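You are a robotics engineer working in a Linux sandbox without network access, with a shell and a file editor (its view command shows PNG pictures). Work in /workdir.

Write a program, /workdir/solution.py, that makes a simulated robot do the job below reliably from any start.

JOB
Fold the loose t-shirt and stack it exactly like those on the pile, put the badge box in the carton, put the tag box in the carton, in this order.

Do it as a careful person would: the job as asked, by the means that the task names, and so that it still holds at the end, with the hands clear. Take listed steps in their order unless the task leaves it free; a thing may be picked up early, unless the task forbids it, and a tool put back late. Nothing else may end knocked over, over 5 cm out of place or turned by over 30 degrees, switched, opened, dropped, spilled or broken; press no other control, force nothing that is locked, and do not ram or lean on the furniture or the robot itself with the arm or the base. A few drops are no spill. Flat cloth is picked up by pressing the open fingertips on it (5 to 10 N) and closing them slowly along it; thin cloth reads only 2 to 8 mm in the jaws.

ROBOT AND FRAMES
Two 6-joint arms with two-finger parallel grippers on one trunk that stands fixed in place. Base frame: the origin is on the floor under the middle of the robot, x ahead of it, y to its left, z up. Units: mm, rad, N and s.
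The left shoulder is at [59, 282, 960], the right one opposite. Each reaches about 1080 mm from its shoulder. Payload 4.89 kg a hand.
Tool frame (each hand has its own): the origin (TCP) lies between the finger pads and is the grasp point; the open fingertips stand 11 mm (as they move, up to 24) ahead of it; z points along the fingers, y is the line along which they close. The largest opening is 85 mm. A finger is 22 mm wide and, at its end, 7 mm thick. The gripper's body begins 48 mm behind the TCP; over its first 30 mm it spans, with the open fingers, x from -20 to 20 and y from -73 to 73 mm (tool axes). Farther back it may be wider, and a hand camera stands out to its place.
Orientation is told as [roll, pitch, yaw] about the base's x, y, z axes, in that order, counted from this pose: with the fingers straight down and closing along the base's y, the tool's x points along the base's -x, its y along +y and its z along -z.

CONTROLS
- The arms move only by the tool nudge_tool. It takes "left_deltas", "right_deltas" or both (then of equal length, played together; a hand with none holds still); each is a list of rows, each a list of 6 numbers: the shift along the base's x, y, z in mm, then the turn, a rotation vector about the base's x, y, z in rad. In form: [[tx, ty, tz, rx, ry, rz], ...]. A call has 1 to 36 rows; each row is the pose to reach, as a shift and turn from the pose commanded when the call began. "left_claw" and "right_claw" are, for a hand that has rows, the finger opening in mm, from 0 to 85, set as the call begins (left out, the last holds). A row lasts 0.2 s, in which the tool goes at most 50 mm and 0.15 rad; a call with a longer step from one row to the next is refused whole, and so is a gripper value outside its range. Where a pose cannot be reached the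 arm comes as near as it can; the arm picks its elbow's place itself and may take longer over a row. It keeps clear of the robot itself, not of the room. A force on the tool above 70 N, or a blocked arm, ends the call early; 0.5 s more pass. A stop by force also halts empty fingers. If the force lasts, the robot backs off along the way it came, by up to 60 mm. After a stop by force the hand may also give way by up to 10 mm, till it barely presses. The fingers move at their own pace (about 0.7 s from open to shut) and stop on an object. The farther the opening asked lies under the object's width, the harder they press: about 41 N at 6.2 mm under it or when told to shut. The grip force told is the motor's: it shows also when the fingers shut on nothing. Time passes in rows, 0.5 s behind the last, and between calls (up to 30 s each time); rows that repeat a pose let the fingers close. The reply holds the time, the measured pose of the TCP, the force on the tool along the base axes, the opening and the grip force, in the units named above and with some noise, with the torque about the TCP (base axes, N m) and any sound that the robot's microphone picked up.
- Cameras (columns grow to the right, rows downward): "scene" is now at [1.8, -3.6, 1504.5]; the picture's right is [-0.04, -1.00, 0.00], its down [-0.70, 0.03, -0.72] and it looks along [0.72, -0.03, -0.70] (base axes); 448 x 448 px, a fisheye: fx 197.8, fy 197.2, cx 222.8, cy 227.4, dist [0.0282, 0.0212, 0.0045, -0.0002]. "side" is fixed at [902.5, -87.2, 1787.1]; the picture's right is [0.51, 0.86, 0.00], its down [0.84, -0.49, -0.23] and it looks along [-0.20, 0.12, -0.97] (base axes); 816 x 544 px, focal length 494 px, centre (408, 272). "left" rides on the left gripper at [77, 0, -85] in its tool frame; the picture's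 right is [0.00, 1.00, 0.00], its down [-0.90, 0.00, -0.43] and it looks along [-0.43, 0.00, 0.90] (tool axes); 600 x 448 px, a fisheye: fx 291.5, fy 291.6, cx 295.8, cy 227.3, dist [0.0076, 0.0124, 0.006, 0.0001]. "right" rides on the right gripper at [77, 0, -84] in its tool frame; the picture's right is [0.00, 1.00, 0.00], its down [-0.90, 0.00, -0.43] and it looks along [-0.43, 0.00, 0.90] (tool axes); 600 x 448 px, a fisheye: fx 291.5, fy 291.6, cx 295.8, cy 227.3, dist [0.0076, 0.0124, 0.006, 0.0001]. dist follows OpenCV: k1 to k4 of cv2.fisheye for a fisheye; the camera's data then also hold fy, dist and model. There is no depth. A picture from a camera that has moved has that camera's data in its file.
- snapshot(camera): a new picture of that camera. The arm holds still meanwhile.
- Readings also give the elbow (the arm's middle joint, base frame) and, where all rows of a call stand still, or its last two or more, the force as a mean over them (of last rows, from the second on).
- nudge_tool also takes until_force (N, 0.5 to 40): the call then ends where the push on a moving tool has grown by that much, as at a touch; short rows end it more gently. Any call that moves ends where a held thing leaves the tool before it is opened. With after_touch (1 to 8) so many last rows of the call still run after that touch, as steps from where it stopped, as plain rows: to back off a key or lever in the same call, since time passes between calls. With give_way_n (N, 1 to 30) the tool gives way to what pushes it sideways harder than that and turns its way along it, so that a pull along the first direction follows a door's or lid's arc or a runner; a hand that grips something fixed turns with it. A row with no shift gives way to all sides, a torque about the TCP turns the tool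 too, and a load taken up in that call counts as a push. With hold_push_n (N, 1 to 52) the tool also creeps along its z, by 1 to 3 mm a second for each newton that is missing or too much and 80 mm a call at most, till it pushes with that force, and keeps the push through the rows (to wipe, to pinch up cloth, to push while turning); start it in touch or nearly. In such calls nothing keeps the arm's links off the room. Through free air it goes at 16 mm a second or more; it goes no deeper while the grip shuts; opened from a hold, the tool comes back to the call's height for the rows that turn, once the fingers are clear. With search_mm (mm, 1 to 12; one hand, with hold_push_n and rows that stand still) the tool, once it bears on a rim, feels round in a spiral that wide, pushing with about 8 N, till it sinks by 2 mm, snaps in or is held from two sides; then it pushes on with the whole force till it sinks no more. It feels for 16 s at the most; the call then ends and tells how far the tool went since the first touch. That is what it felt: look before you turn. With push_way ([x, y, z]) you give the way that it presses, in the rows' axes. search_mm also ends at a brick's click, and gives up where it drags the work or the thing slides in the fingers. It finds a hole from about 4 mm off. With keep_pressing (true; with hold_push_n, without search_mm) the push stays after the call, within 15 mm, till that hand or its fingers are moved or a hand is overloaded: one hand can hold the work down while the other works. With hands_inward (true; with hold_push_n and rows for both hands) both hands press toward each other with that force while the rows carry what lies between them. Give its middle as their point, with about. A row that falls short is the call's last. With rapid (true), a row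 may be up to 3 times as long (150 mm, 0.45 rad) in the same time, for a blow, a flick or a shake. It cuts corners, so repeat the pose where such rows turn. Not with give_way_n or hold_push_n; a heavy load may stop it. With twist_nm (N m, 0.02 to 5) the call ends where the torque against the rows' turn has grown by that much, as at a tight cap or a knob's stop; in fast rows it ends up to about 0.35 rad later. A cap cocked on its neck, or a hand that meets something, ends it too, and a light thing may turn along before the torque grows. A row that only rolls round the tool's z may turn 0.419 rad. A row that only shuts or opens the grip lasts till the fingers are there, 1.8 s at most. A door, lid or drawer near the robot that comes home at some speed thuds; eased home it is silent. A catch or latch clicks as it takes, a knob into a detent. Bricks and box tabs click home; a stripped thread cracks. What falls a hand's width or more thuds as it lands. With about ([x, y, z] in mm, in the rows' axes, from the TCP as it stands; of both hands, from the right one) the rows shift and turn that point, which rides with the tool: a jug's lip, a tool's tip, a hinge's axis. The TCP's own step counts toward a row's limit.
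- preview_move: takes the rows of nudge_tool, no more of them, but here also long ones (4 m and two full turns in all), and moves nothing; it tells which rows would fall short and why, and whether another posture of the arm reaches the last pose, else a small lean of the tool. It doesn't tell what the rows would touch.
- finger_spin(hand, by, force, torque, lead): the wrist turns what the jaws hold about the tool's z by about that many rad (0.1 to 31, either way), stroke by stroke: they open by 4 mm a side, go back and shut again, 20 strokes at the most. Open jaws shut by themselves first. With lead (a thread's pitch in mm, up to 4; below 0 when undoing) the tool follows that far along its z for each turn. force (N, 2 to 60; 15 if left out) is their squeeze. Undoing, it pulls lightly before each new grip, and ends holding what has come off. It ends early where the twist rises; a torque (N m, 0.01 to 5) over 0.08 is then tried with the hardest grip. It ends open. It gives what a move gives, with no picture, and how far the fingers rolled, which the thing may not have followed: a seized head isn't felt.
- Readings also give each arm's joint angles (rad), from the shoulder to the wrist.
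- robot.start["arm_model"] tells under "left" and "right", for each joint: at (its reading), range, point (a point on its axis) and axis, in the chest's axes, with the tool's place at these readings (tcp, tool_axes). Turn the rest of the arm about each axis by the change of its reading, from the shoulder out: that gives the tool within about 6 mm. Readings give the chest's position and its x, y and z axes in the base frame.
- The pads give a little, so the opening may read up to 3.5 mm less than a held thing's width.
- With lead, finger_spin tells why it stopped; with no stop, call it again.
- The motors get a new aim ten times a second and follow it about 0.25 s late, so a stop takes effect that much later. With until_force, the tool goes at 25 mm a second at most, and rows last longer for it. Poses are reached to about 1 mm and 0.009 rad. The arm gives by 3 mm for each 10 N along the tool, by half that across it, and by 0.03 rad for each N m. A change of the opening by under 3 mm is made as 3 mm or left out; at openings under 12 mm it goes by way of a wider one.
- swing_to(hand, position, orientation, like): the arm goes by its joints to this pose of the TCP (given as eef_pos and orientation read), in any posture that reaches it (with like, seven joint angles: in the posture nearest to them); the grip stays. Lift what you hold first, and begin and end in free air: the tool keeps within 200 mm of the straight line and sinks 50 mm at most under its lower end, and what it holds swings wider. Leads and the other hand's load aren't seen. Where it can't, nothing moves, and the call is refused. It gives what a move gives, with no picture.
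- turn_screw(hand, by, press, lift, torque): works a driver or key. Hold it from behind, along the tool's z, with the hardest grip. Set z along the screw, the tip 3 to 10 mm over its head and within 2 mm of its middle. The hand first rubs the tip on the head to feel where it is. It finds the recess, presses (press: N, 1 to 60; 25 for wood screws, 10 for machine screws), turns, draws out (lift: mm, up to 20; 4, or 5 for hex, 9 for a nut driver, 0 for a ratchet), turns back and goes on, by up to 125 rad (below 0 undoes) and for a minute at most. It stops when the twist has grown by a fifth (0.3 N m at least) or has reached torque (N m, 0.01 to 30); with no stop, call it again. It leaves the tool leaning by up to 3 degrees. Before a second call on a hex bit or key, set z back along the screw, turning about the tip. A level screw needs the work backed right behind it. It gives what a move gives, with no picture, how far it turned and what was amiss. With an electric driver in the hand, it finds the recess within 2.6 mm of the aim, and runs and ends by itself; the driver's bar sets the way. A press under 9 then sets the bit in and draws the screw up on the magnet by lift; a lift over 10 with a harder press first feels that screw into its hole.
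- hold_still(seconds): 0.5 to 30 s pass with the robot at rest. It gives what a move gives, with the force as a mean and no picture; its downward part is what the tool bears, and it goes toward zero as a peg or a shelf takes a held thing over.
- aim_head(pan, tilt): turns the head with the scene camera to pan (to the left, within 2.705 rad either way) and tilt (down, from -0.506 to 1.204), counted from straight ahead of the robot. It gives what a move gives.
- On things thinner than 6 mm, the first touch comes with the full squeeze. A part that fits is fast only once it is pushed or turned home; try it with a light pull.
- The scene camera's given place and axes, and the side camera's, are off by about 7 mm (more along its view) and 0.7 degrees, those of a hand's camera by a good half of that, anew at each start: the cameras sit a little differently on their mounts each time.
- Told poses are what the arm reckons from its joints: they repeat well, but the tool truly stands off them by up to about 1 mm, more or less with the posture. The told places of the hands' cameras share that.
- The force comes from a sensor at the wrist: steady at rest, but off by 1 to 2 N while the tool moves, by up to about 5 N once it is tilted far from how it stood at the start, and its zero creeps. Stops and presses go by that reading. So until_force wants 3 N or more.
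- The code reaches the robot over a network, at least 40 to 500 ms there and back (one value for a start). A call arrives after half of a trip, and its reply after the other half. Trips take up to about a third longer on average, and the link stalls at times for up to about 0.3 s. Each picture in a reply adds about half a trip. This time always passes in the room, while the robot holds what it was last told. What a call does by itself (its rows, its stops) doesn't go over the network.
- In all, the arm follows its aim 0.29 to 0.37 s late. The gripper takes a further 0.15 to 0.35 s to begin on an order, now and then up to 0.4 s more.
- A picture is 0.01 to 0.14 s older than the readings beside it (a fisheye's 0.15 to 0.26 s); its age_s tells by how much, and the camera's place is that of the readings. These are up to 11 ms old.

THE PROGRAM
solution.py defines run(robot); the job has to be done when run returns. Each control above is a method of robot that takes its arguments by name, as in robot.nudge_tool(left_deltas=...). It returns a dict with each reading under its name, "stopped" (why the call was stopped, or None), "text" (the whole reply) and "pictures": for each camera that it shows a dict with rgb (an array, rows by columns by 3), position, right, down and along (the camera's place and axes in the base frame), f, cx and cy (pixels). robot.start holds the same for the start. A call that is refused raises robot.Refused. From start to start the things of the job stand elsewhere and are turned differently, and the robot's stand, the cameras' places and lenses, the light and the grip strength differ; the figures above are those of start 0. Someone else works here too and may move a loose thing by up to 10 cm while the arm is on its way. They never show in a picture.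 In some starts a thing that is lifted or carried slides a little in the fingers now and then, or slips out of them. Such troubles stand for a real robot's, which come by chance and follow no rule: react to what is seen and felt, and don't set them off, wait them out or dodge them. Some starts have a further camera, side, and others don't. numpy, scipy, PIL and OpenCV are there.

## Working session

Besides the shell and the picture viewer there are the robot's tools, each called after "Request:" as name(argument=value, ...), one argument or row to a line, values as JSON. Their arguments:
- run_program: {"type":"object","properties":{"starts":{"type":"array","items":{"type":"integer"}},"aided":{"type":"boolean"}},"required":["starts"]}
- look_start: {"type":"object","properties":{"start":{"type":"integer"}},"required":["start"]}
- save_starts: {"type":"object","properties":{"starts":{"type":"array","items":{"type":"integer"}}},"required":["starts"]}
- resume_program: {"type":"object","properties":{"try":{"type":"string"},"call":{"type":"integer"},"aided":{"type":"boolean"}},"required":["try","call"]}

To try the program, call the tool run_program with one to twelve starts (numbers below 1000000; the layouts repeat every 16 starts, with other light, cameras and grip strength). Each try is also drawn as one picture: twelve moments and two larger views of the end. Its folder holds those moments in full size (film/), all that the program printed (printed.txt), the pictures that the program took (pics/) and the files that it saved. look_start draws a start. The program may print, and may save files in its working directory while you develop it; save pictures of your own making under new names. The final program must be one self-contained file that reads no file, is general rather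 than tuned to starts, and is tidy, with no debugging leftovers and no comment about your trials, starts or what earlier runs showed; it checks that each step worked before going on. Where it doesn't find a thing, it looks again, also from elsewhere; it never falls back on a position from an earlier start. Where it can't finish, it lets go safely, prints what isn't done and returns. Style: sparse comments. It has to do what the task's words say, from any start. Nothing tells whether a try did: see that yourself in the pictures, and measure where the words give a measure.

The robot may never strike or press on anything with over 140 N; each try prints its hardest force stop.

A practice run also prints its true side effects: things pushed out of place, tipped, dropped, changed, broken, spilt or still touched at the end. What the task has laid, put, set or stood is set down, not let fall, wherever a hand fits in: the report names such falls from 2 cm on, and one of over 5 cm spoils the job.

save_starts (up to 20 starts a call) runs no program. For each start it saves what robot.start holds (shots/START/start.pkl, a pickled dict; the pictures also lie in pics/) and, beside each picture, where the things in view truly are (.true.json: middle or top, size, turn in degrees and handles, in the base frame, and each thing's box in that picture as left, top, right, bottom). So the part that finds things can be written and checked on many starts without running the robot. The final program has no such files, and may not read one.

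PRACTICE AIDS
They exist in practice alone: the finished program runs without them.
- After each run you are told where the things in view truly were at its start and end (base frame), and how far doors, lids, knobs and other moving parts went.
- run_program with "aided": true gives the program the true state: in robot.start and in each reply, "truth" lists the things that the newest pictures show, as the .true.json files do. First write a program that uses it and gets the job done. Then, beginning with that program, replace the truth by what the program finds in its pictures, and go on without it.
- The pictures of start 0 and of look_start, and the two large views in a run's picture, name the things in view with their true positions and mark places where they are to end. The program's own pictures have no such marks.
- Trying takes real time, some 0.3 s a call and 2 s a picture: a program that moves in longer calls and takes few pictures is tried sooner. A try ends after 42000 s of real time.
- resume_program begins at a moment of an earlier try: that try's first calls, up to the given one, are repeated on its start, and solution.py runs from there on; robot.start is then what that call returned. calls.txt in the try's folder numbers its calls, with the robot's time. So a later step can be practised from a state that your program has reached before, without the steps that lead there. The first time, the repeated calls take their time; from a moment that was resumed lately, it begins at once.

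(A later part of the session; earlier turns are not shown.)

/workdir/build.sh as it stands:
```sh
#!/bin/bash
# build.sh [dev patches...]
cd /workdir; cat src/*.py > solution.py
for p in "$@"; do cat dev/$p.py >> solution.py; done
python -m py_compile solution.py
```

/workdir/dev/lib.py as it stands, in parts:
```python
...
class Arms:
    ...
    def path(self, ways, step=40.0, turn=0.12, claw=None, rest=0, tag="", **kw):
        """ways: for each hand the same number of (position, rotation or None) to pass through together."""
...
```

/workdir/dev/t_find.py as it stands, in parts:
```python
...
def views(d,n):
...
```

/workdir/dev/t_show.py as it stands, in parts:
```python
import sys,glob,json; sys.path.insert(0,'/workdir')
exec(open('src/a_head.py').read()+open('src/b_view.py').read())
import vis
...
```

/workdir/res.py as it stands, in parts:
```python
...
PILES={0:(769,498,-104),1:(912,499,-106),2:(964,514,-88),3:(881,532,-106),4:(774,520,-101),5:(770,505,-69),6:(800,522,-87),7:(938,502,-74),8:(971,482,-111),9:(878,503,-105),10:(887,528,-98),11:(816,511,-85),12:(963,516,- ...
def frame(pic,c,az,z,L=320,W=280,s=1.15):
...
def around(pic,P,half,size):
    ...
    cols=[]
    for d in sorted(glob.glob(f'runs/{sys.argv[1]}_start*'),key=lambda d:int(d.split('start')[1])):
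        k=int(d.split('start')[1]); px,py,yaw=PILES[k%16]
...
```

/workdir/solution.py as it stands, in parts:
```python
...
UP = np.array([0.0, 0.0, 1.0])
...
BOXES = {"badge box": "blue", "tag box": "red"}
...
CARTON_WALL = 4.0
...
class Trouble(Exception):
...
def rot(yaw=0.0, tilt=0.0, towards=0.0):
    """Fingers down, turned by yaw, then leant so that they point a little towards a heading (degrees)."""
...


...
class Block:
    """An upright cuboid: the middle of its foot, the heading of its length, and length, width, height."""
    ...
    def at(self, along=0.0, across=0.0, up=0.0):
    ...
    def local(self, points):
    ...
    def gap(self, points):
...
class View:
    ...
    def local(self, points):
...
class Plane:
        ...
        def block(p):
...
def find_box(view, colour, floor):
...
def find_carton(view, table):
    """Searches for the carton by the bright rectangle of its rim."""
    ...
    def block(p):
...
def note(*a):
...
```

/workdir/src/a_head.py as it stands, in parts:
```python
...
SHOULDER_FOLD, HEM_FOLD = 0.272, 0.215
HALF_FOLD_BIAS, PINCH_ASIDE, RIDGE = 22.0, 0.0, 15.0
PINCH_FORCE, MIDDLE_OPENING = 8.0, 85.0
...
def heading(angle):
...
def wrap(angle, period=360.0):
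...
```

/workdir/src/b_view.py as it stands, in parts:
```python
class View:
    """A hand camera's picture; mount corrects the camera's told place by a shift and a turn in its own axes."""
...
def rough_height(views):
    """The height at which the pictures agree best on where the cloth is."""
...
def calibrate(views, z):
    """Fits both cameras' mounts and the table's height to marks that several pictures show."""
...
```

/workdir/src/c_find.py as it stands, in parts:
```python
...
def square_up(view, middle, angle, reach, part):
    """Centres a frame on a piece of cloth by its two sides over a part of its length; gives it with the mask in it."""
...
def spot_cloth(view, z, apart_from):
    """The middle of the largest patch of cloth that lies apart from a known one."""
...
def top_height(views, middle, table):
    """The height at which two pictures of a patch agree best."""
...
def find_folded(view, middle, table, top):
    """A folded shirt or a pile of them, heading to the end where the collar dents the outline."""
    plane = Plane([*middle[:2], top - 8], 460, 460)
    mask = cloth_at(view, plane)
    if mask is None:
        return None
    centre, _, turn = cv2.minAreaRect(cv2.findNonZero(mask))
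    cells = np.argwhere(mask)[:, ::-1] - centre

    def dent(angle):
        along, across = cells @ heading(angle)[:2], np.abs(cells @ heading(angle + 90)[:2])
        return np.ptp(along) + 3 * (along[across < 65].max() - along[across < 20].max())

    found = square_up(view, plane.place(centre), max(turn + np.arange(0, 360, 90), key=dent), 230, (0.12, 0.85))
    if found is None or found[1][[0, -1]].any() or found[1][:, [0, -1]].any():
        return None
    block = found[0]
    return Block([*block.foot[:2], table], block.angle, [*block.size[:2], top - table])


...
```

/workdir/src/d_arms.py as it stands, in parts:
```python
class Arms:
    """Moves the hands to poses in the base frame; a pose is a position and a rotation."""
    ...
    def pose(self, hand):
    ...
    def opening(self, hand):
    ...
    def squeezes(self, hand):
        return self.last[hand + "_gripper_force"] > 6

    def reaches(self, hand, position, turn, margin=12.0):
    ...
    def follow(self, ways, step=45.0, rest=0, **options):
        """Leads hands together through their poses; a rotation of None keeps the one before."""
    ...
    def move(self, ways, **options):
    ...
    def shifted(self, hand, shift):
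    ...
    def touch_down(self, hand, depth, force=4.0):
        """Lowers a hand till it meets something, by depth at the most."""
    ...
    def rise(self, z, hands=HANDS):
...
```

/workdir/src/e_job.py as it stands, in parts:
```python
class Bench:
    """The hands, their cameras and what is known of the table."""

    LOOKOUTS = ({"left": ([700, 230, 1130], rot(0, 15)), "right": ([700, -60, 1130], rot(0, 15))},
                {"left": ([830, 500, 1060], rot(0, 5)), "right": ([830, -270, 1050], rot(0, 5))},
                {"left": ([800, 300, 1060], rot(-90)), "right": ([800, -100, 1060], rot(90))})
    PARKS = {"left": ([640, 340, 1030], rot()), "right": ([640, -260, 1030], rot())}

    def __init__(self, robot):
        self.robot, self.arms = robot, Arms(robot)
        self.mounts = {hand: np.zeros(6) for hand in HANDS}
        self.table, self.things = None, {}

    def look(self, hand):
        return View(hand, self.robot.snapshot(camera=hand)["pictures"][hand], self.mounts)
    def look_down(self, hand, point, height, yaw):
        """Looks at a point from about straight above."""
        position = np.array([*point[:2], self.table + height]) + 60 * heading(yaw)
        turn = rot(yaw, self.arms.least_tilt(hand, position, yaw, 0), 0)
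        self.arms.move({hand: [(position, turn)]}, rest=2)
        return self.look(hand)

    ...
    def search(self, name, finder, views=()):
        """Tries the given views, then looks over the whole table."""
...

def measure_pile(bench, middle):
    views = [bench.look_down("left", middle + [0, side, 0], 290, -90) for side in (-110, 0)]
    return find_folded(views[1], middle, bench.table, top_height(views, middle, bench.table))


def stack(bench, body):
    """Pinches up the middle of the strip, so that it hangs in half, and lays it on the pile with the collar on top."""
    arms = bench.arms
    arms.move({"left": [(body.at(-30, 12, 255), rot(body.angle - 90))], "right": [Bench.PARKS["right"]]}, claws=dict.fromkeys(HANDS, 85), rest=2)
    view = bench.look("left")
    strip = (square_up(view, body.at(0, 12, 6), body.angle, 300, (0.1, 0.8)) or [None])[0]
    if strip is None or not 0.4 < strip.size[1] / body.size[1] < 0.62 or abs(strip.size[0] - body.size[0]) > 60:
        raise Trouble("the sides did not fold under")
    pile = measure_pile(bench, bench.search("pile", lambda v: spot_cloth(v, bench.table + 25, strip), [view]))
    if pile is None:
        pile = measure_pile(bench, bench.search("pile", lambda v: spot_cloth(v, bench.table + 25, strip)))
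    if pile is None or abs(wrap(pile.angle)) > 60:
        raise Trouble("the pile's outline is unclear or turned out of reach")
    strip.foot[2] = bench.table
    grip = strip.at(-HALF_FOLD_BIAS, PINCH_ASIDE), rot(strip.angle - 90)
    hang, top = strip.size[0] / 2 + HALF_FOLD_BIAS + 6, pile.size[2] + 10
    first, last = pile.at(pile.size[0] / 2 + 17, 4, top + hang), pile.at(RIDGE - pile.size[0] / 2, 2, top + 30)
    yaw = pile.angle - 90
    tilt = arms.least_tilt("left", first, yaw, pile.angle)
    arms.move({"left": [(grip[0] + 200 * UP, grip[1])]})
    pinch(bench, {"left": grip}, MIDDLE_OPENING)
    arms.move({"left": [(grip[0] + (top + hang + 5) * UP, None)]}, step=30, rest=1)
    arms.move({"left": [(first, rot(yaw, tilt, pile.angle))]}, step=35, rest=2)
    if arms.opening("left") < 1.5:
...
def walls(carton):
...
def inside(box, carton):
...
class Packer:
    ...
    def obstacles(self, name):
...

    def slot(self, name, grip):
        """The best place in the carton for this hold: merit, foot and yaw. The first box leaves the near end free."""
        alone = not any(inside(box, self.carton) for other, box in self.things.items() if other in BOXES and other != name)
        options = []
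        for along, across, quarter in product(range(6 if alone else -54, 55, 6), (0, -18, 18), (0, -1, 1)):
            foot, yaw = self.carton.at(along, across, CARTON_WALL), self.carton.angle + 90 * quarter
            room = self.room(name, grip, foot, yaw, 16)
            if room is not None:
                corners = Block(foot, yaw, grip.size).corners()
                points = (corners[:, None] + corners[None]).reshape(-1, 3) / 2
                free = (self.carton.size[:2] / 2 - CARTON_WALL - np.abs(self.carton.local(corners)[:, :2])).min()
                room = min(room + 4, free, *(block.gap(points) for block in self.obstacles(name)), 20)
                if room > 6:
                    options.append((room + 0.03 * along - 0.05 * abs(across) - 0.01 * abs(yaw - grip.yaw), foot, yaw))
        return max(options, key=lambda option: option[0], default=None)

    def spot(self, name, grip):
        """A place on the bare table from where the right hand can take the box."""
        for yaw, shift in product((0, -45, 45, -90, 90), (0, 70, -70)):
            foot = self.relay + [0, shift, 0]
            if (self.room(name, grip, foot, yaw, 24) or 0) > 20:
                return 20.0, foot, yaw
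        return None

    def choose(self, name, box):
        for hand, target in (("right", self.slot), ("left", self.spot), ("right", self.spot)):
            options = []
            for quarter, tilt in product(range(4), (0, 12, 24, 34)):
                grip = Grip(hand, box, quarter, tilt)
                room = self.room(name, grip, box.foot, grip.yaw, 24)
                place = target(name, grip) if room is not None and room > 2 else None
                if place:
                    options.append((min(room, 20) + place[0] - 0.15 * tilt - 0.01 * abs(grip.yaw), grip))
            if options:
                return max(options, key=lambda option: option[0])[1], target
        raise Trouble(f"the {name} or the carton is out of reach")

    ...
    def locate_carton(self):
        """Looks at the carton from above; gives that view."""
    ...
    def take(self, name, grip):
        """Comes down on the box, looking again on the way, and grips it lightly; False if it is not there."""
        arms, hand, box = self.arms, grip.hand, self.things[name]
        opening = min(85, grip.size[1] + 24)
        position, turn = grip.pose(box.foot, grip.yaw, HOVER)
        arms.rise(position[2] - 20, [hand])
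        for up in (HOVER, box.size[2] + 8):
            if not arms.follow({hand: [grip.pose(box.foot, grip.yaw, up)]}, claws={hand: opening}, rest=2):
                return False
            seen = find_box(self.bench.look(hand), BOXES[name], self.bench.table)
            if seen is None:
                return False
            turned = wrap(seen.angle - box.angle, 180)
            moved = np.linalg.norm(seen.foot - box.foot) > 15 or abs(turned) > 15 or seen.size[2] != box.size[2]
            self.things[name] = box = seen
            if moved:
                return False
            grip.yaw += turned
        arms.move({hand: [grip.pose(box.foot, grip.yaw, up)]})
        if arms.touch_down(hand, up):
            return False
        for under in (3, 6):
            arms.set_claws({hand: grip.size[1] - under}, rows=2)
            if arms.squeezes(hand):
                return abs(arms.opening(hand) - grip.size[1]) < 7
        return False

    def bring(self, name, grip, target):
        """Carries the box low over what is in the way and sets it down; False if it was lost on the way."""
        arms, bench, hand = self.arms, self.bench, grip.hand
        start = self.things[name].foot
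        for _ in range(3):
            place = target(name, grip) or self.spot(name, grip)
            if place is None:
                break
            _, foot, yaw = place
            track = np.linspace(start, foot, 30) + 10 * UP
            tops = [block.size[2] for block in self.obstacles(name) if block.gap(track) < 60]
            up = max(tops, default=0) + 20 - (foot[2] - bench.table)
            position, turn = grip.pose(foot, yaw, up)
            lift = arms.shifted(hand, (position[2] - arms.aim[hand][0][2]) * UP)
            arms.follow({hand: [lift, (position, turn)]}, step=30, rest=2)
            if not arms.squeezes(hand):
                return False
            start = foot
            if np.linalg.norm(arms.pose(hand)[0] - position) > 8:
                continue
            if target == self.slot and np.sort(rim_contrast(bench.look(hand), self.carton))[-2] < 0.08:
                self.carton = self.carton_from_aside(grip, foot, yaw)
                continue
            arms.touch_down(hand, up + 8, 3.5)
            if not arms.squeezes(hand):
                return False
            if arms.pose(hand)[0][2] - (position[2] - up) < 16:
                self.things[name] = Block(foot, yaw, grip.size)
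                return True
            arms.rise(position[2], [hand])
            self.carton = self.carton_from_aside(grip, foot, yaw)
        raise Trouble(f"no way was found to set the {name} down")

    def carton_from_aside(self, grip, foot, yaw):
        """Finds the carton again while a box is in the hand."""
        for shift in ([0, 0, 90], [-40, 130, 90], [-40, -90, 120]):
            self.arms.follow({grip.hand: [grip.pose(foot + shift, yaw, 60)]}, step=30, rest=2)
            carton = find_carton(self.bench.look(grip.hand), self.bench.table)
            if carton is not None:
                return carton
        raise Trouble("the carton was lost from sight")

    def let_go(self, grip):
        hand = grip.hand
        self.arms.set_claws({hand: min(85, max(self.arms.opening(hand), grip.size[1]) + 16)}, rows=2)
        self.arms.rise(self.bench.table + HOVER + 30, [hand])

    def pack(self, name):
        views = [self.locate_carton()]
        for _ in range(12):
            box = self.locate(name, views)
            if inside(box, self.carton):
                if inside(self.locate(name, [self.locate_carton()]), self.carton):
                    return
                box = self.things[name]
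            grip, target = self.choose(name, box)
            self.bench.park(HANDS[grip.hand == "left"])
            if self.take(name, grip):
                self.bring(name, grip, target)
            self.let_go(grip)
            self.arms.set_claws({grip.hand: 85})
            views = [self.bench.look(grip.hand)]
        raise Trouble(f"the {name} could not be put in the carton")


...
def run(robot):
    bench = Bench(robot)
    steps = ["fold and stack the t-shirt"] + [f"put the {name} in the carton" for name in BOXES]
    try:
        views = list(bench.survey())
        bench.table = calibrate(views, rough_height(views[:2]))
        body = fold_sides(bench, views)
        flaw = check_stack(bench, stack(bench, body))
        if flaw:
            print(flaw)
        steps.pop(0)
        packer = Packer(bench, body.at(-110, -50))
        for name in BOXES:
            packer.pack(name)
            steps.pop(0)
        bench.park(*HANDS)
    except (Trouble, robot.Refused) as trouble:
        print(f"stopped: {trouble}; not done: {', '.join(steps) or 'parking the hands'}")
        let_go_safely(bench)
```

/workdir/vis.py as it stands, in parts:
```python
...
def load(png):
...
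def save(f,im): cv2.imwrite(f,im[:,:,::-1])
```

View /tmp/a.png

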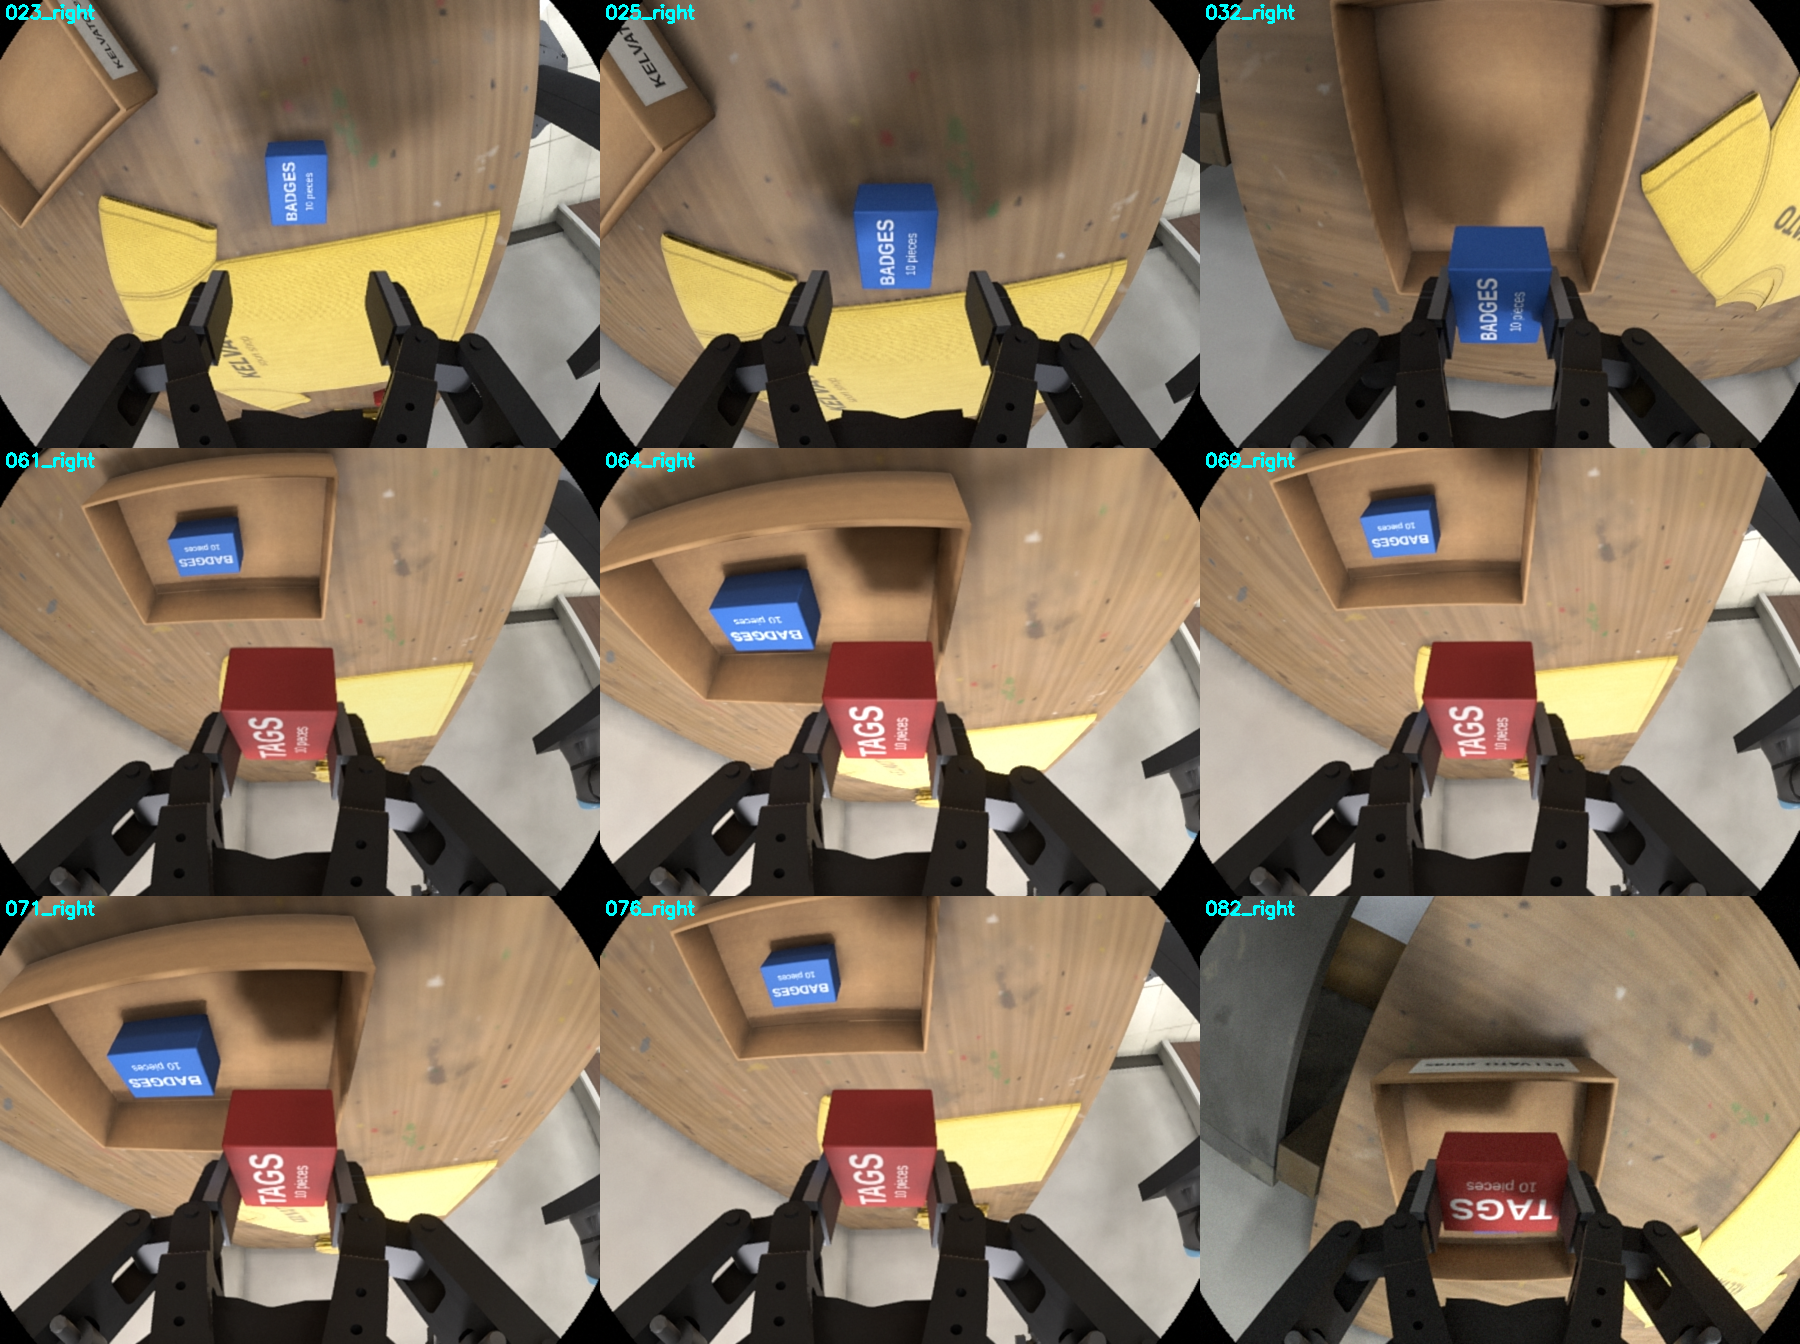

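```bash
cd /workdir; python - <<'E'
s=open('src/e_job.py').read()
def rep(a,b):
    global s
    assert a in s,a
    s=s.replace(a,b)
rep('''PARKS = {"left": ([640, 340, 1030], rot()), "right": ([640, -260, 1030], rot())}''','''PARKS = {"left": ([620, 480, 1050], rot()), "right": ([620, -380, 1050], rot())}''')
a=s.index('    def slot(self'); b=s.index('    def spot(self')
s=s[:a]+'''    def slot(self, name, grip):
        """The best place in the carton for this hold: merit, foot and yaw. The first box leaves the near end free."""
        carton, options = self.carton, []
        others = [box for other, box in self.things.items() if other in BOXES and other != name and inside(box, carton)]
        others = others or [Block(carton.at(-50), carton.angle, [70, carton.size[1], 20])]
        for along, across, quarter in product(range(-54, 55, 6), (0, -15, 15), (0, -1, 1)):
            foot, yaw = carton.at(along, across, CARTON_WALL), carton.angle + 90 * quarter
            room = self.room(name, grip, foot, yaw, 16)
            if room is not None and np.all(np.abs([along, across]) < carton.size[:2] / 2 - 30):
                corners = Block(foot, yaw, grip.size).corners()
                points = (corners[:, None] + corners[None]).reshape(-1, 3) / 2
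                room = min(room + 4, 22, *(block.gap(points) for block in walls(carton) + others))
                if room > 6:
                    options.append((room - 0.05 * abs(across) - 0.03 * abs(yaw), foot, yaw))
        return max(options, key=lambda option: option[0], default=None)

'''+s[b:]
rep('''        for hand, target in (("right", self.slot), ("left", self.spot), ("right", self.spot)):
            options = []
            for quarter, tilt in product(range(4), (0, 12, 24, 34)):''','''        """The hold with the most room round it, and where that hand takes the box."""
        plans = [("right", self.slot), ("left", self.spot), ("right", self.spot)]
        for hand, target in plans if box.foot[1] < 180 else plans[1:2]:
            options = []
            for quarter, tilt in product(range(4), (0, 12, 24, 34)):''')
rep("- 0.15 * tilt - 0.01 * abs(grip.yaw)","- 0.15 * tilt - 0.03 * abs(grip.yaw)")
rep("for under in (3, 6):","for under in (4, 7):")
a=s.index('    def bring(self'); b=s.index('    def let_go(self')
s=s[:a]+'''    def bring(self, name, grip, target):
        """Carries the box low over what is in the way and sets it down; False if it was lost on the way."""
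        arms, table, hand = self.arms, self.bench.table, grip.hand
        start = self.things[name].foot
        for attempt in range(6):
            place = target(name, grip) if attempt < 4 else None
            if place is None:
                target, place = self.spot, self.spot(name, grip)
            if place is None:
                break
            _, foot, yaw = place
            track, start = np.linspace(start, foot, 30) + 10 * UP, foot
            up = table + 20 - foot[2] + max((b.size[2] for b in self.obstacles(name) if b.gap(track) < 70), default=0)
            position, turn = grip.pose(foot, yaw, up)
            lift = arms.shifted(hand, max(0, position[2] - arms.aim[hand][0][2]) * UP)
            arrived = arms.follow({hand: [lift, (position, turn)]}, step=30, rest=2)
            if not arms.squeezes(hand):
                return False
            if not arrived or target == self.slot and not self.lined_up(name, grip, Block(foot + up * UP, yaw, grip.size)):
                continue
            arms.touch_down(hand, up + 8, 3.5)
            if not arms.squeezes(hand) or arms.pose(hand)[0][2] < position[2] - up + 16:
                return arms.squeezes(hand)
            arms.rise(position[2], [hand])
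        raise Trouble(f"no way was found to set the {name} down")

    def lined_up(self, name, grip, held):
        """Looks whether the carton, and the box in the fingers, are still where they were taken to be."""
        bench, before = self.bench, self.carton
        view = bench.look(grip.hand)
        box = find_box(view, BOXES[name], held.foot[2])
        slid = 0.0 if box is None else held.local(box.foot)[0]
        carton = find_carton(view, bench.table)
        if carton is not None and np.linalg.norm(carton.foot - before.foot) < 10 and abs(slid) < 8:
            return True
        if abs(slid) >= 8:
            grip.offset[0] -= slid
        for shift in ([0, 0, 80], [-40, 130, 80], [-40, -90, 110]):
            self.arms.follow({grip.hand: [grip.pose(held.foot + shift, held.angle)]}, step=30, rest=2)
            view = bench.look(grip.hand)
            self.carton = find_carton(view, bench.table)
            if self.carton is not None:
                self.note_boxes(view, name)
                return np.linalg.norm(self.carton.foot - before.foot) < 10 and abs(slid) < 8 and self.arms.follow(
                    {grip.hand: [grip.pose(held.foot, held.angle)]}, step=30)
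        raise Trouble("the carton was lost from sight")

    def note_boxes(self, view, but):
        for name in set(BOXES) - {but}:
            box = find_box(view, BOXES[name], self.bench.table)
            if box is not None:
                self.things[name] = box

'''+s[b:]
rep('''        views = [self.locate_carton()]
''','''        views = [self.locate_carton()]
        self.note_boxes(views[0], name)
''')
open('src/e_job.py','w').write(s)
s=open('src/d_arms.py').read()
rep('_gripper_force"] > 6','_gripper_force"] > 3')
open('src/d_arms.py','w').write(s)
E
cat > dev/watch.py <<'E'


_stack, _check, _play2 = stack, check_stack, Arms.play
def stack(bench, body):
    park = Bench.PARKS["right"]
    Bench.PARKS["right"] = ([560, -170, 900], rot(55, 65, 55))
    def play(self, rows, claws=None, **o):
        ok = _play2(self, rows, claws, **o)
        if self.opening("left") < 15 and self.pose("left")[0][2] > 1000 and self.pose("left")[0][1] < 200:
            keep("hang", bench.look("right"))
        return ok
    Arms.play = play
    try:
        return _stack(bench, body)
    finally:
        Arms.play = _play2; Bench.PARKS["right"] = park
def keep(name, view):
    import pickle
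    o, a = view.pose()
    pickle.dump({**view.picture, "position": o, "right": a[0], "down": a[1], "along": a[2]}, open(name + ".pkl", "wb"))
_look = Bench.look
def look(self, hand):
    v = _look(self, hand)
    f = sys._getframe(1); names = []
    while f: names.append(f.f_code.co_name); f = f.f_back
    if names[0] == "stack" and hand == "left": keep("strip", v)
    if "measure_pile" in names: keep("top" if "check_stack" in names else "pile", v)
    return v
Bench.look = look
def check_stack(bench, pile):
    try:
        return _check(bench, pile)
    finally:
        bench.arms.move({"right": [([720, 150, 850], rot(70, 60, 70))]}, rest=1)
        keep("flank", bench.look("right"))
        note([t for t in bench.robot.snapshot(camera="left").get("truth", []) if t["name"] == "yellow t-shirt"])
        bench.park("right")
E
cat > dev/var.py <<'E'


SIG = {0: [620, 280, 1059], 1: [663, 256, 1071], 2: [681, 332, 988], 3: [691, 224, 986], 4: [580, 254, 1039], 5: [654, 220, 1072], 6: [698, 366, 1045], 7: [577, 231, 1075], 8: [721, 357, 993], 9: [519, 212, 980], 10: [623, 337, 1002], 11: [667, 281, 1032], 12: [574, 232, 1022], 13: [385, 618, 993], 14: [527, 191, 1034], 15: [623, 210, 1039]}
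E
cat > res2.py <<'E'
# res2.py RUN : strip, final top view with the pile's true box, flank and hang view for each start
import sys,glob,pickle,os
from res import *
PILES[15]=PILES.get(15,(850,500,-90))
cols=[]
for d in sorted(glob.glob(f'runs/{sys.argv[1]}_start*'),key=lambda d:int(d.split('start')[1])):
    k=int(d.split('start')[1]); px,py,yaw=PILES[k%16]
    def get(n,f,shape):
        p=f'{d}/{n}.pkl'
        return f(pickle.load(open(p,'rb'))) if os.path.exists(p) else np.zeros((*shape,3),np.uint8)
    W=322
    a=get('top',lambda p:box(frame(p,(px,py),yaw+90,808),229,189),(368,W)); cv2.putText(a,str(k),(5,20),0,0.7,(255,255,255),2)
    cols.append(np.vstack([get('strip',lambda p:frame(p,(830,110),0,752,L=480),(552,W)),a,get('flank',lambda p:around(p,(px,py,790),160,(W,170)),(170,W)),get('hang',lambda p:around(p,(812,110,920),160,(W,W)),(W,W))]))
save('/tmp/a.png',np.hstack(cols))
E
./build.sh log watch
cat > dev/dry2.py <<'E'
# kinematic stand-in replaying pictures of run 008 where it can; checks row limits in the shirt part
import sys,pickle,importlib.util,os,glob,numpy as np
sys.path.insert(0,'/workdir'); import vis
from scipy.spatial.transform import Rotation as Rot
sp=importlib.util.spec_from_file_location('s','/workdir/solution.py'); S=importlib.util.module_from_spec(sp); sp.loader.exec_module(S)
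os.chdir('/tmp'); open('log.txt','w')
class Fake:
    class Refused(Exception): pass
    def __init__(s,k):
        s.start=pickle.load(open(f'/workdir/shots/{k}/start.pkl','rb')); s.st=dict(s.start)
        s.pics={h:[vis.load(f) for f in sorted(glob.glob(f'/workdir/runs/008_start{k}/pics/*_{h}.png'))] for h in S.HANDS}
        s.order={'left':[1,2,3,4,1,2,1,2,2,2],'right':[1,2,3,1,1,1,1]}
    def nudge_tool(s,**a):
        s.st=dict(s.st); s.st['stopped']=None
        for h in S.HANDS:
            rows=a.get(h+'_deltas')
            if rows is None: continue
            assert len(rows)<=36
            p=np.array(s.st[h+'_eef_pos']); r=Rot.from_euler('xyz',s.st[h+'_orientation']); prev=np.zeros(6)
            for w in np.array(rows):
                assert np.linalg.norm(w[:3]-prev[:3])<=50.01 and (Rot.from_rotvec(w[3:])*Rot.from_rotvec(prev[3:]).inv()).magnitude()<=.1501
                prev=w
                if not RA.reaches(h,p+w[:3],Rot.from_rotvec(w[3:])*r*S.DOWN,6): print('short',h,(p+w[:3]).round())
            q=p+prev[:3]
            if 'until_force' in a and q[2]<770: q[2]=770; s.st['stopped']='touch'
            if h+'_claw' in a: s.st[h+'_opening']=max(4,a[h+'_claw'])
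            s.st[h+'_eef_pos']=q.tolist(); s.st[h+'_orientation']=(Rot.from_rotvec(prev[3:])*r).as_euler('xyz').tolist(); n=len(rows)
        s.st['time_s']+=n*.2+.7
        return s.st
    def snapshot(s,camera): return {'pictures':{camera:s.pics[camera][s.order[camera].pop(0)]}}
for k in map(int,sys.argv[1:]):
    f=Fake(k); RA=S.Arms(f); S.run(f)
E
python dev/dry2.py 8; cut -c1-180 /tmp/log.txt | sed 's/F\[[^]]*\]//g; s/ g0.[0-9]//g'
```

```text
stopped: the shirt does not lie on the pile; not done: fold and stack the t-shirt, put the badge box in the carton, put the tag box in the carton
[   2.5     0] survey     l:[700.0, 230.0, 1130.0]  o85.2 r:[700.0, -60.0, 1130.0]  o85.2  
[   5.0     0] survey     l:[830.0, 500.0, 1060.0]  o85.2 r:[830.0, -270.0, 1050.0]  o85.2  
[   8.5     0] survey     l:[800.0, 300.0, 1060.0]  o85.2 r:[800.0, -100.0, 1060.0]  o85.2  
   > calibrate 745.8176512005755
   > square_up B([832.6, 100.3, 745.8],0.0,[445.0, 332.0, 0.0])
   > find_shirt (B([832.6, 100.3, 745.8],0.0,[445.0, 332.0, 0.0]), np.int64(257), np.int64(200))
   > square_up B([832.7, 99.5, 745.8],-0.1,[442.0, 329.0, 0.0])
   > find_shirt (B([832.7, 99.5, 745.8],-0.1,[442.0, 329.0, 0.0]), np.int64(255), np.int64(199))
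[  12.0     2] pinch      l:[1007.2, 189.7, 783.8]  o40.0 r:[636.0, 171.2, 783.8]  o40.0  
[  14.3     2] touch_down l:[1007.2, 189.7, 770.0]  o40.0 ! touch
[  16.6     2] touch_down r:[636.0, 171.2, 770.0]  o40.0 ! touch
[  17.7     2] set_claws  l:[1007.2, 189.7, 770.0]  o4 r:[636.0, 171.2, 770.0]  o4  
[  23.0     2] fold_sides l:[1003.1, 9.9, 949.8]  o4 r:[631.8, 29.0, 912.1]  o4  
[  26.3     2] fold_sides l:[1003.2, 185.7, 781.0]  o4 r:[632.0, 167.2, 781.0]  o4  
[  28.6     2] fold_sides l:[1003.2, 218.7, 845.0]  o20.0 r:[632.0, 200.2, 845.0]  o20.0  
[  32.1     2] play       l:[802.7, 112.0, 1000.0]  o85.0 r:[560.0, -170.0, 900.0]  o85.0  
   > square_up B([825.2, 108.3, 751.0],-0.2,[440.0, 167.0, 0.0])
   > spot_cloth None
[  33.0     2] play       r:[560.0, -170.0, 915.0]  o85.0  
[  36.5     2] play       l:[700.0, 230.0, 1130.0]  o85.0 r:[700.0, -60.0, 1130.0]  o85.0  
   > spot_cloth [968.54797363 489.20544434 770.        ]
[  40.0     2] play       l:[968.5, 319.2, 1035.0]  o85.0  
[  41.7     2] play       l:[968.5, 429.2, 1035.0]  o85.0  
   > square_up B([965.9, 488.9, 769.0],337.3,[229.0, 184.0, 0.0])
   > find_folded B([965.9, 488.9, 745.0],337.3,[229.0, 184.0, 32.0])
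[  44.2     3] play       l:[803.2, 108.4, 945.0]  o85.0  
[  45.9     3] play       l:[803.2, 108.4, 783.0]  o85.0  
[  48.2     3] play       l:[803.2, 108.4, 770.0]  o85.0 ! touch
[  49.3     3] play       l:[803.2, 108.4, 770.0]  o4  
[  52.0     3] play       l:[803.2, 108.4, 1040.0]  o4  
[  55.7     3] play       l:[1088.8, 442.0, 1035.0]  o4  
[  59.8     3] play       l:[874.9, 529.1, 817.0]  o4  
[  62.7     3] play       l:[828.7, 548.4, 967.0]  o25.0  
[  63.6     3] set_claws  l:[828.7, 548.4, 967.0]  o85.0  
[  66.1     3] look_down  l:[965.9, 318.9, 1035.0]  o85.0  
[  67.8     3] look_down  l:[965.9, 428.9, 1035.0]  o85.0  
   > square_up B([981.7, 486.5, 742.0],340.0,[249.0, 194.0, 0.0])
   > find_folded B([981.7, 486.5, 745.0],340.0,[249.0, 194.0, 5.0])
[  70.9     3] check_stac r:[720.0, 150.0, 850.0]  o85.0  
[]
[  72.0     3] rise       r:[720.0, 150.0, 915.0]  o85.0  
[  75.3     3] park       r:[620.0, -380.0, 1050.0]  o85.0  
[  76.4     3] set_claws  l:[965.9, 428.9, 1035.0]  o85.0  
[  77.5     3] set_claws  r:[620.0, -380.0, 1050.0]  o85.0  
```

```bash
cd /workdir; cat > /tmp/t.py <<'E'
import sys; sys.argv=['','','']
exec(open('dev/t_find.py').read().split("if __name__")[0])
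for d in sorted(glob.glob('runs/008*')):
    V=views(d,3); z=calibrate(V,rough_height(V[:2]))
    v=View('left',vis.load(sorted(glob.glob(f'{d}/pics/*_left.png'))[4]),V[0].mounts)
    b,m=square_up(v,np.array([830,110,751.]),0,300,(.1,.8))
    ed=[]
    for u in (-190,-100,-13,100,170):
        r=np.flatnonzero(m[:,300+u]); ed.append((round(b.at(u,r[-1]-300)[1]),round(b.at(u,r[0]-300)[1])))
    print(d,open(d+'/log.txt').readline()[:40],b.foot.round(1),round(b.angle,1),b.size,ed)
E
python /tmp/t.py
```

```text
runs/008_start1 1 {'sh': 90, 'hem': 71, 'open2': 85, 'sh [829.5 107.1 751. ] 0.2 [440. 168.   0.] [(183, 33), (186, 27), (190, 23), (197, 23), (203, 23)]
runs/008_start12 12 {'sh': 95, 'hem': 92, 'open2': 85, 's [827.5 115.9 751. ] -1.0 [438. 180.   0.] [(202, 34), (207, 31), (206, 26), (205, 24), (208, 24)]
runs/008_start14 14 {'sh': 90, 'hem': 78, 'open2': 55, 's [825.5 107.9 751. ] 0.4 [436. 172.   0.] [(185, 30), (188, 27), (194, 21), (200, 19), (201, 20)]
runs/008_start2 2 {'sh': 92, 'hem': 84, 'open2': 85, 'sh [827.  107.9 751. ] 0.4 [440. 169.   0.] [(185, 30), (188, 25), (193, 23), (197, 30), (200, 20)]
runs/008_start7 7 {'sh': 92, 'hem': 84, 'open2': 70, 'sh [831.5 108.  751. ] -0.5 [439. 175.   0.] [(195, 24), (196, 22), (195, 20), (197, 18), (201, 15)]
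runs/008_start8 8 {'sh': 90, 'hem': 78, 'open2': 70, 'sh [825.  108.5 751. ] -0.1 [440.  168.5   0. ] [(186, 34), (188, 30), (193, 25), (197, 23), (202, 24)]
```

```bash
cd /workdir; python - <<'E'
def rep(a,b):
    global s
    assert a in s,a
    s=s.replace(a,b)
s=open('src/e_job.py').read()
rep("+ 60 * heading(yaw)","+ 35 * heading(yaw)")
a=s.index('def measure_pile'); b=s.index('def stack')
s=s[:a]+'''def measure_pile(bench, middle):
    """Looks twice from above, for the height and the outline, and again if the pile was not in the middle."""
    for _ in range(3):
        views = [bench.look_down("left", middle + [back, 0, 0], 290, -90) for back in (-130, 0)]
        pile = find_folded(views[1], middle, bench.table, top_height(views, middle, bench.table))
        if pile is None or np.linalg.norm((pile.foot - middle)[:2]) < 35:
            return pile
        middle = pile.foot
    return None


'''+s[b:]
rep("def stack(bench, body):","def stack(bench, body, views):")
rep('''    view = bench.look("left")
    strip = (square_up(view, body''','''    strip = (square_up(bench.look("left"), body''')
rep('''    pile = measure_pile(bench, bench.search("pile", lambda v: spot_cloth(v, bench.table + 25, strip), [view]))
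    if pile is None:
        pile = measure_pile(bench, bench.search("pile", lambda v: spot_cloth(v, bench.table + 25, strip)))
    if pile is None or abs(wrap(pile.angle)) > 60:''','''    for earlier in (views, ()):
        pile = measure_pile(bench, bench.search("pile", lambda view: spot_cloth(view, bench.table + 25, strip), earlier))
        if pile is not None:
            break
    if pile is None or abs(pile.angle) > 60:''')
rep("stack(bench, body))","stack(bench, body, views))")
open('src/e_job.py','w').write(s)
s=open('src/c_find.py').read()
rep("return Block([*block.foot[:2], table], block.angle,","return Block([*block.foot[:2], table], wrap(block.angle),")
open('src/c_find.py','w').write(s)
s=open('src/a_head.py').read()
rep("22.0, 0.0, 15.0","15.0, 1.5, 15.0")
open('src/a_head.py','w').write(s)
s=open('dev/watch.py').read()
rep("def stack(bench, body):","def stack(bench, body, views):"); rep("_stack(bench, body)","_stack(bench, body, views)")
open('dev/watch.py','w').write(s)
s=open('src/e_job.py').read()
rep("HALF_FOLD_BIAS + 6,","HALF_FOLD_BIAS + 14,")
open('src/e_job.py','w').write(s)
E
./build.sh log watch; python dev/dry2.py 8; cut -c1-180 /tmp/log.txt | sed 's/F\[[^]]*\]//g; s/ g0.[0-9]//g' | sed -n 17,32p; grep -l "folded" shots/15/*/*.true.json shots/15/*.true.json
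```

```text
stopped: the shirt does not lie on the pile; not done: fold and stack the t-shirt, put the badge box in the carton, put the tag box in the carton
   > square_up B([825.2, 108.3, 751.0],-0.2,[440.0, 167.0, 0.0])
   > spot_cloth [968.54797363 489.20544434 770.        ]
[  34.8     2] play       l:[838.5, 454.2, 1035.0]  o85.0  
[  36.5     2] play       l:[968.5, 454.2, 1035.0]  o85.0  
   > square_up B([965.0, 487.8, 769.0],340.0,[232.0, 180.0, 0.0])
   > find_folded B([965.0, 487.8, 745.0],-20.0,[232.0, 180.0, 32.0])
[  39.0     3] play       l:[810.2, 109.8, 945.0]  o85.0  
[  40.7     3] play       l:[810.2, 109.8, 783.0]  o85.0  
[  43.0     3] play       l:[810.2, 109.8, 770.0]  o85.0 ! touch
[  44.1     3] play       l:[810.2, 109.8, 770.0]  o4  
[  47.0     3] play       l:[810.2, 109.8, 1041.0]  o4  
[  50.7     3] play       l:[1091.3, 446.0, 1036.0]  o4  
[  54.8     3] play       l:[870.8, 524.3, 817.0]  o4  
[  57.7     3] play       l:[823.8, 541.4, 967.0]  o25.0  
[  58.6     3] set_claws  l:[823.8, 541.4, 967.0]  o85.0  
[  61.1     3] look_down  l:[835.0, 452.8, 1035.0]  o85.0  
grep: shots/15/*.true.json: No such file or directory
```

Request:
run_program(
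  starts=[32,35,36,41,42,47],
  aided=true,
)

```text
start 32: the program ran to its end; ended at 231 s after 119 calls; force stops 0; side effects: none; picture: runs/010_start32/film.png
truly, at the start (base frame, mm): yellow t-shirt middle [841.0, 99.0, 747.0], its own corners (two of the hem, then the upper outer ends) [[610.0, 265.0, 747.0], [610.0, -68.0, 747.0], [956.0, -154.0, 748.0], [956.0, 351.0, 748.0]], the middle of its top edge [1044.0, 99.0, 747.0], 100% lying open; badge box middle [781.0, -135.0, 758.0], turned -101.0 degrees; order carton top [955.0, -259.0, 749.0], turned -74.0 degrees; tag box middle [714.0, 332.0, 758.0], turned -65.0 degrees; folded yellow t-shirt middle [769.0, 498.0, 776.0], turned -104.0 degrees; folded yellow t-shirt middle [767.0, 500.0, 755.0], turned -107.0 degrees
truly, at the end (base frame, mm): yellow t-shirt middle [761.0, 498.0, 804.0], its own corners (two of the hem, then the upper outer ends) [[821.0, 497.0, 800.0], [813.0, 469.0, 795.0], [836.0, 520.0, 790.0], [806.0, 435.0, 805.0]], the middle of its top edge [868.0, 470.0, 788.0], 27% lying open; badge box middle [980.0, -251.0, 762.0], turned -165.0 degrees; order carton top [956.0, -259.0, 749.0], turned -74.0 degrees; tag box middle [924.0, -266.0, 762.0], turned -75.0 degrees; folded yellow t-shirt middle [769.0, 498.0, 776.0], turned -104.0 degrees; folded yellow t-shirt middle [767.0, 500.0, 755.0], turned -107.0 degrees

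start 35: the program ran to its end; ended at 197 s after 104 calls; force stops 0; side effects: none; picture: runs/010_start35/film.png
truly, at the start (base frame, mm): yellow t-shirt middle [841.0, 99.0, 747.0], its own corners (two of the hem, then the upper outer ends) [[610.0, 265.0, 747.0], [610.0, -68.0, 747.0], [956.0, -154.0, 748.0], [956.0, 351.0, 748.0]], the middle of its top edge [1044.0, 99.0, 747.0], 100% lying open; badge box middle [742.0, -192.0, 758.0], turned -100.0 degrees; order carton top [882.0, -335.0, 749.0], turned -119.0 degrees; tag box middle [669.0, 331.0, 758.0], turned -75.0 degrees; carton middle [882.0, -335.0, 767.0], turned -119.0 degrees; folded yellow t-shirt middle [881.0, 532.0, 776.0], turned -106.0 degrees; folded yellow t-shirt middle [880.0, 536.0, 755.0], turned -109.0 degrees
truly, at the end (base frame, mm): yellow t-shirt middle [873.0, 530.0, 805.0], its own corners (two of the hem, then the upper outer ends) [[934.0, 508.0, 790.0], [943.0, 515.0, 798.0], [940.0, 568.0, 801.0], [897.0, 449.0, 801.0]], the middle of its top edge [974.0, 481.0, 799.0], 24% lying open; badge box middle [909.0, -348.0, 762.0], turned 151.0 degrees; order carton top [883.0, -335.0, 749.0], turned -119.0 degrees; tag box middle [856.0, -318.0, 762.0], turned -118.0 degrees; folded yellow t-shirt middle [881.0, 532.0, 776.0], turned -106.0 degrees; folded yellow t-shirt middle [880.0, 536.0, 755.0], turned -109.0 degrees; carton middle [883.0, -335.0, 767.0], turned -119.0 degrees

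start 36: the program ran to its end; ended at 234 s after 112 calls; force stops 0; side effects: none; picture: runs/010_start36/film.png
truly, at the start (base frame, mm): yellow t-shirt middle [841.0, 99.0, 747.0], its own corners (two of the hem, then the upper outer ends) [[610.0, 265.0, 747.0], [610.0, -68.0, 747.0], [956.0, -154.0, 748.0], [956.0, 351.0, 748.0]], the middle of its top edge [1044.0, 99.0, 747.0], 100% lying open; badge box middle [725.0, -143.0, 758.0], turned -99.0 degrees; order carton top [892.0, -336.0, 749.0], turned -60.0 degrees; tag box middle [824.0, 316.0, 758.0], turned -97.0 degrees; folded yellow t-shirt middle [774.0, 520.0, 776.0], turned -101.0 degrees; folded yellow t-shirt middle [772.0, 519.0, 755.0], turned -103.0 degrees
truly, at the end (base frame, mm): yellow t-shirt middle [767.0, 526.0, 803.0], its own corners (two of the hem, then the upper outer ends) [[830.0, 535.0, 791.0], [825.0, 499.0, 791.0], [846.0, 563.0, 797.0], [815.0, 456.0, 817.0]], the middle of its top edge [880.0, 500.0, 788.0], 27% lying open; badge box middle [913.0, -322.0, 762.0], turned -149.0 degrees; order carton top [892.0, -336.0, 749.0], turned -60.0 degrees; tag box middle [855.0, -355.0, 762.0], turned -149.0 degrees; folded yellow t-shirt middle [774.0, 520.0, 776.0], turned -101.0 degrees; folded yellow t-shirt middle [772.0, 519.0, 755.0], turned -103.0 degrees; carton middle [892.0, -336.0, 767.0], turned -60.0 degrees

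start 41: the program ran to its end; ended at 269 s after 148 calls; force stops 0; side effects: none; picture: runs/010_start41/film.png
truly, at the start (base frame, mm): yellow t-shirt middle [841.0, 99.0, 747.0], its own corners (two of the hem, then the upper outer ends) [[610.0, 265.0, 747.0], [610.0, -68.0, 747.0], [956.0, -154.0, 748.0], [956.0, 351.0, 748.0]], the middle of its top edge [1044.0, 99.0, 747.0], 100% lying open; badge box middle [773.0, -164.0, 758.0], turned -74.0 degrees; order carton top [961.0, -299.0, 749.0], turned -88.0 degrees; tag box middle [755.0, 325.0, 758.0], turned -89.0 degrees; folded yellow t-shirt middle [878.0, 503.0, 776.0], turned -105.0 degrees; folded yellow t-shirt middle [876.0, 506.0, 755.0], turned -108.0 degrees
truly, at the end (base frame, mm): yellow t-shirt middle [871.0, 504.0, 802.0], its own corners (two of the hem, then the upper outer ends) [[930.0, 489.0, 793.0], [932.0, 476.0, 796.0], [941.0, 521.0, 807.0], [913.0, 427.0, 812.0]], the middle of its top edge [983.0, 468.0, 788.0], 27% lying open; badge box middle [988.0, -296.0, 762.0], turned 3.0 degrees; order carton top [961.0, -299.0, 749.0], turned -88.0 degrees; tag box middle [918.0, -298.0, 762.0], turned -88.0 degrees; folded yellow t-shirt middle [878.0, 503.0, 776.0], turned -105.0 degrees; folded yellow t-shirt middle [876.0, 506.0, 755.0], turned -108.0 degrees

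start 42: the program ran to its end; ended at 51 s after 20 calls; force stops 0; side effects: none; picture: runs/010_start42/film.png
truly, at the start (base frame, mm): yellow t-shirt middle [841.0, 99.0, 747.0], its own corners (two of the hem, then the upper outer ends) [[610.0, 266.0, 747.0], [610.0, -67.0, 747.0], [956.0, -153.0, 748.0], [956.0, 351.0, 748.0]], the middle of its top edge [1044.0, 99.0, 747.0], 100% lying open; badge box middle [854.0, -163.0, 758.0], turned -106.0 degrees; order carton top [959.0, -293.0, 749.0], turned -92.0 degrees; tag box middle [736.0, 347.0, 758.0], turned -58.0 degrees
truly, at the end (base frame, mm): yellow t-shirt middle [674.0, 159.0, 772.0], its own corners (two of the hem, then the upper outer ends) [[599.0, 188.0, 762.0], [595.0, 120.0, 770.0], [722.0, 162.0, 746.0], [643.0, 255.0, 746.0]], the middle of its top edge [781.0, 199.0, 749.0], 17% lying open; badge box middle [854.0, -163.0, 758.0], turned -106.0 degrees; order carton top [959.0, -293.0, 749.0], turned -92.0 degrees; tag box middle [736.0, 347.0, 758.0], turned -58.0 degrees
stopped: a move ended early (out of reach); not done: fold and stack the t-shirt, put the badge box in the carton, put the tag box in the carton

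start 47: the program ran to its end; ended at 211 s after 102 calls; force stops 0; side effects: none; picture: runs/010_start47/film.png
truly, at the start (base frame, mm): yellow t-shirt middle [841.0, 99.0, 747.0], its own corners (two of the hem, then the upper outer ends) [[610.0, 265.0, 747.0], [610.0, -68.0, 747.0], [956.0, -154.0, 748.0], [956.0, 351.0, 748.0]], the middle of its top edge [1044.0, 99.0, 747.0], 100% lying open; badge box middle [850.0, -162.0, 758.0], turned -92.0 degrees; order carton top [871.0, -343.0, 749.0], turned -75.0 degrees; tag box middle [682.0, 312.0, 758.0], turned -71.0 degrees; carton middle [871.0, -343.0, 767.0], turned -75.0 degrees; folded yellow t-shirt middle [827.0, 526.0, 776.0], turned -71.0 degrees; folded yellow t-shirt middle [825.0, 532.0, 755.0], turned -74.0 degrees
truly, at the end (base frame, mm): yellow t-shirt middle [819.0, 525.0, 804.0], its own corners (two of the hem, then the upper outer ends) [[882.0, 572.0, 794.0], [885.0, 557.0, 794.0], [870.0, 578.0, 804.0], [890.0, 488.0, 808.0]], the middle of its top edge [927.0, 557.0, 788.0], 27% lying open; badge box middle [899.0, -335.0, 762.0], turned 15.0 degrees; order carton top [871.0, -343.0, 749.0], turned -75.0 degrees; tag box middle [830.0, -354.0, 762.0], turned -75.0 degrees; folded yellow t-shirt middle [827.0, 526.0, 776.0], turned -71.0 degrees; folded yellow t-shirt middle [825.0, 532.0, 755.0], turned -74.0 degrees; carton middle [871.0, -343.0, 767.0], turned -75.0 degrees
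```

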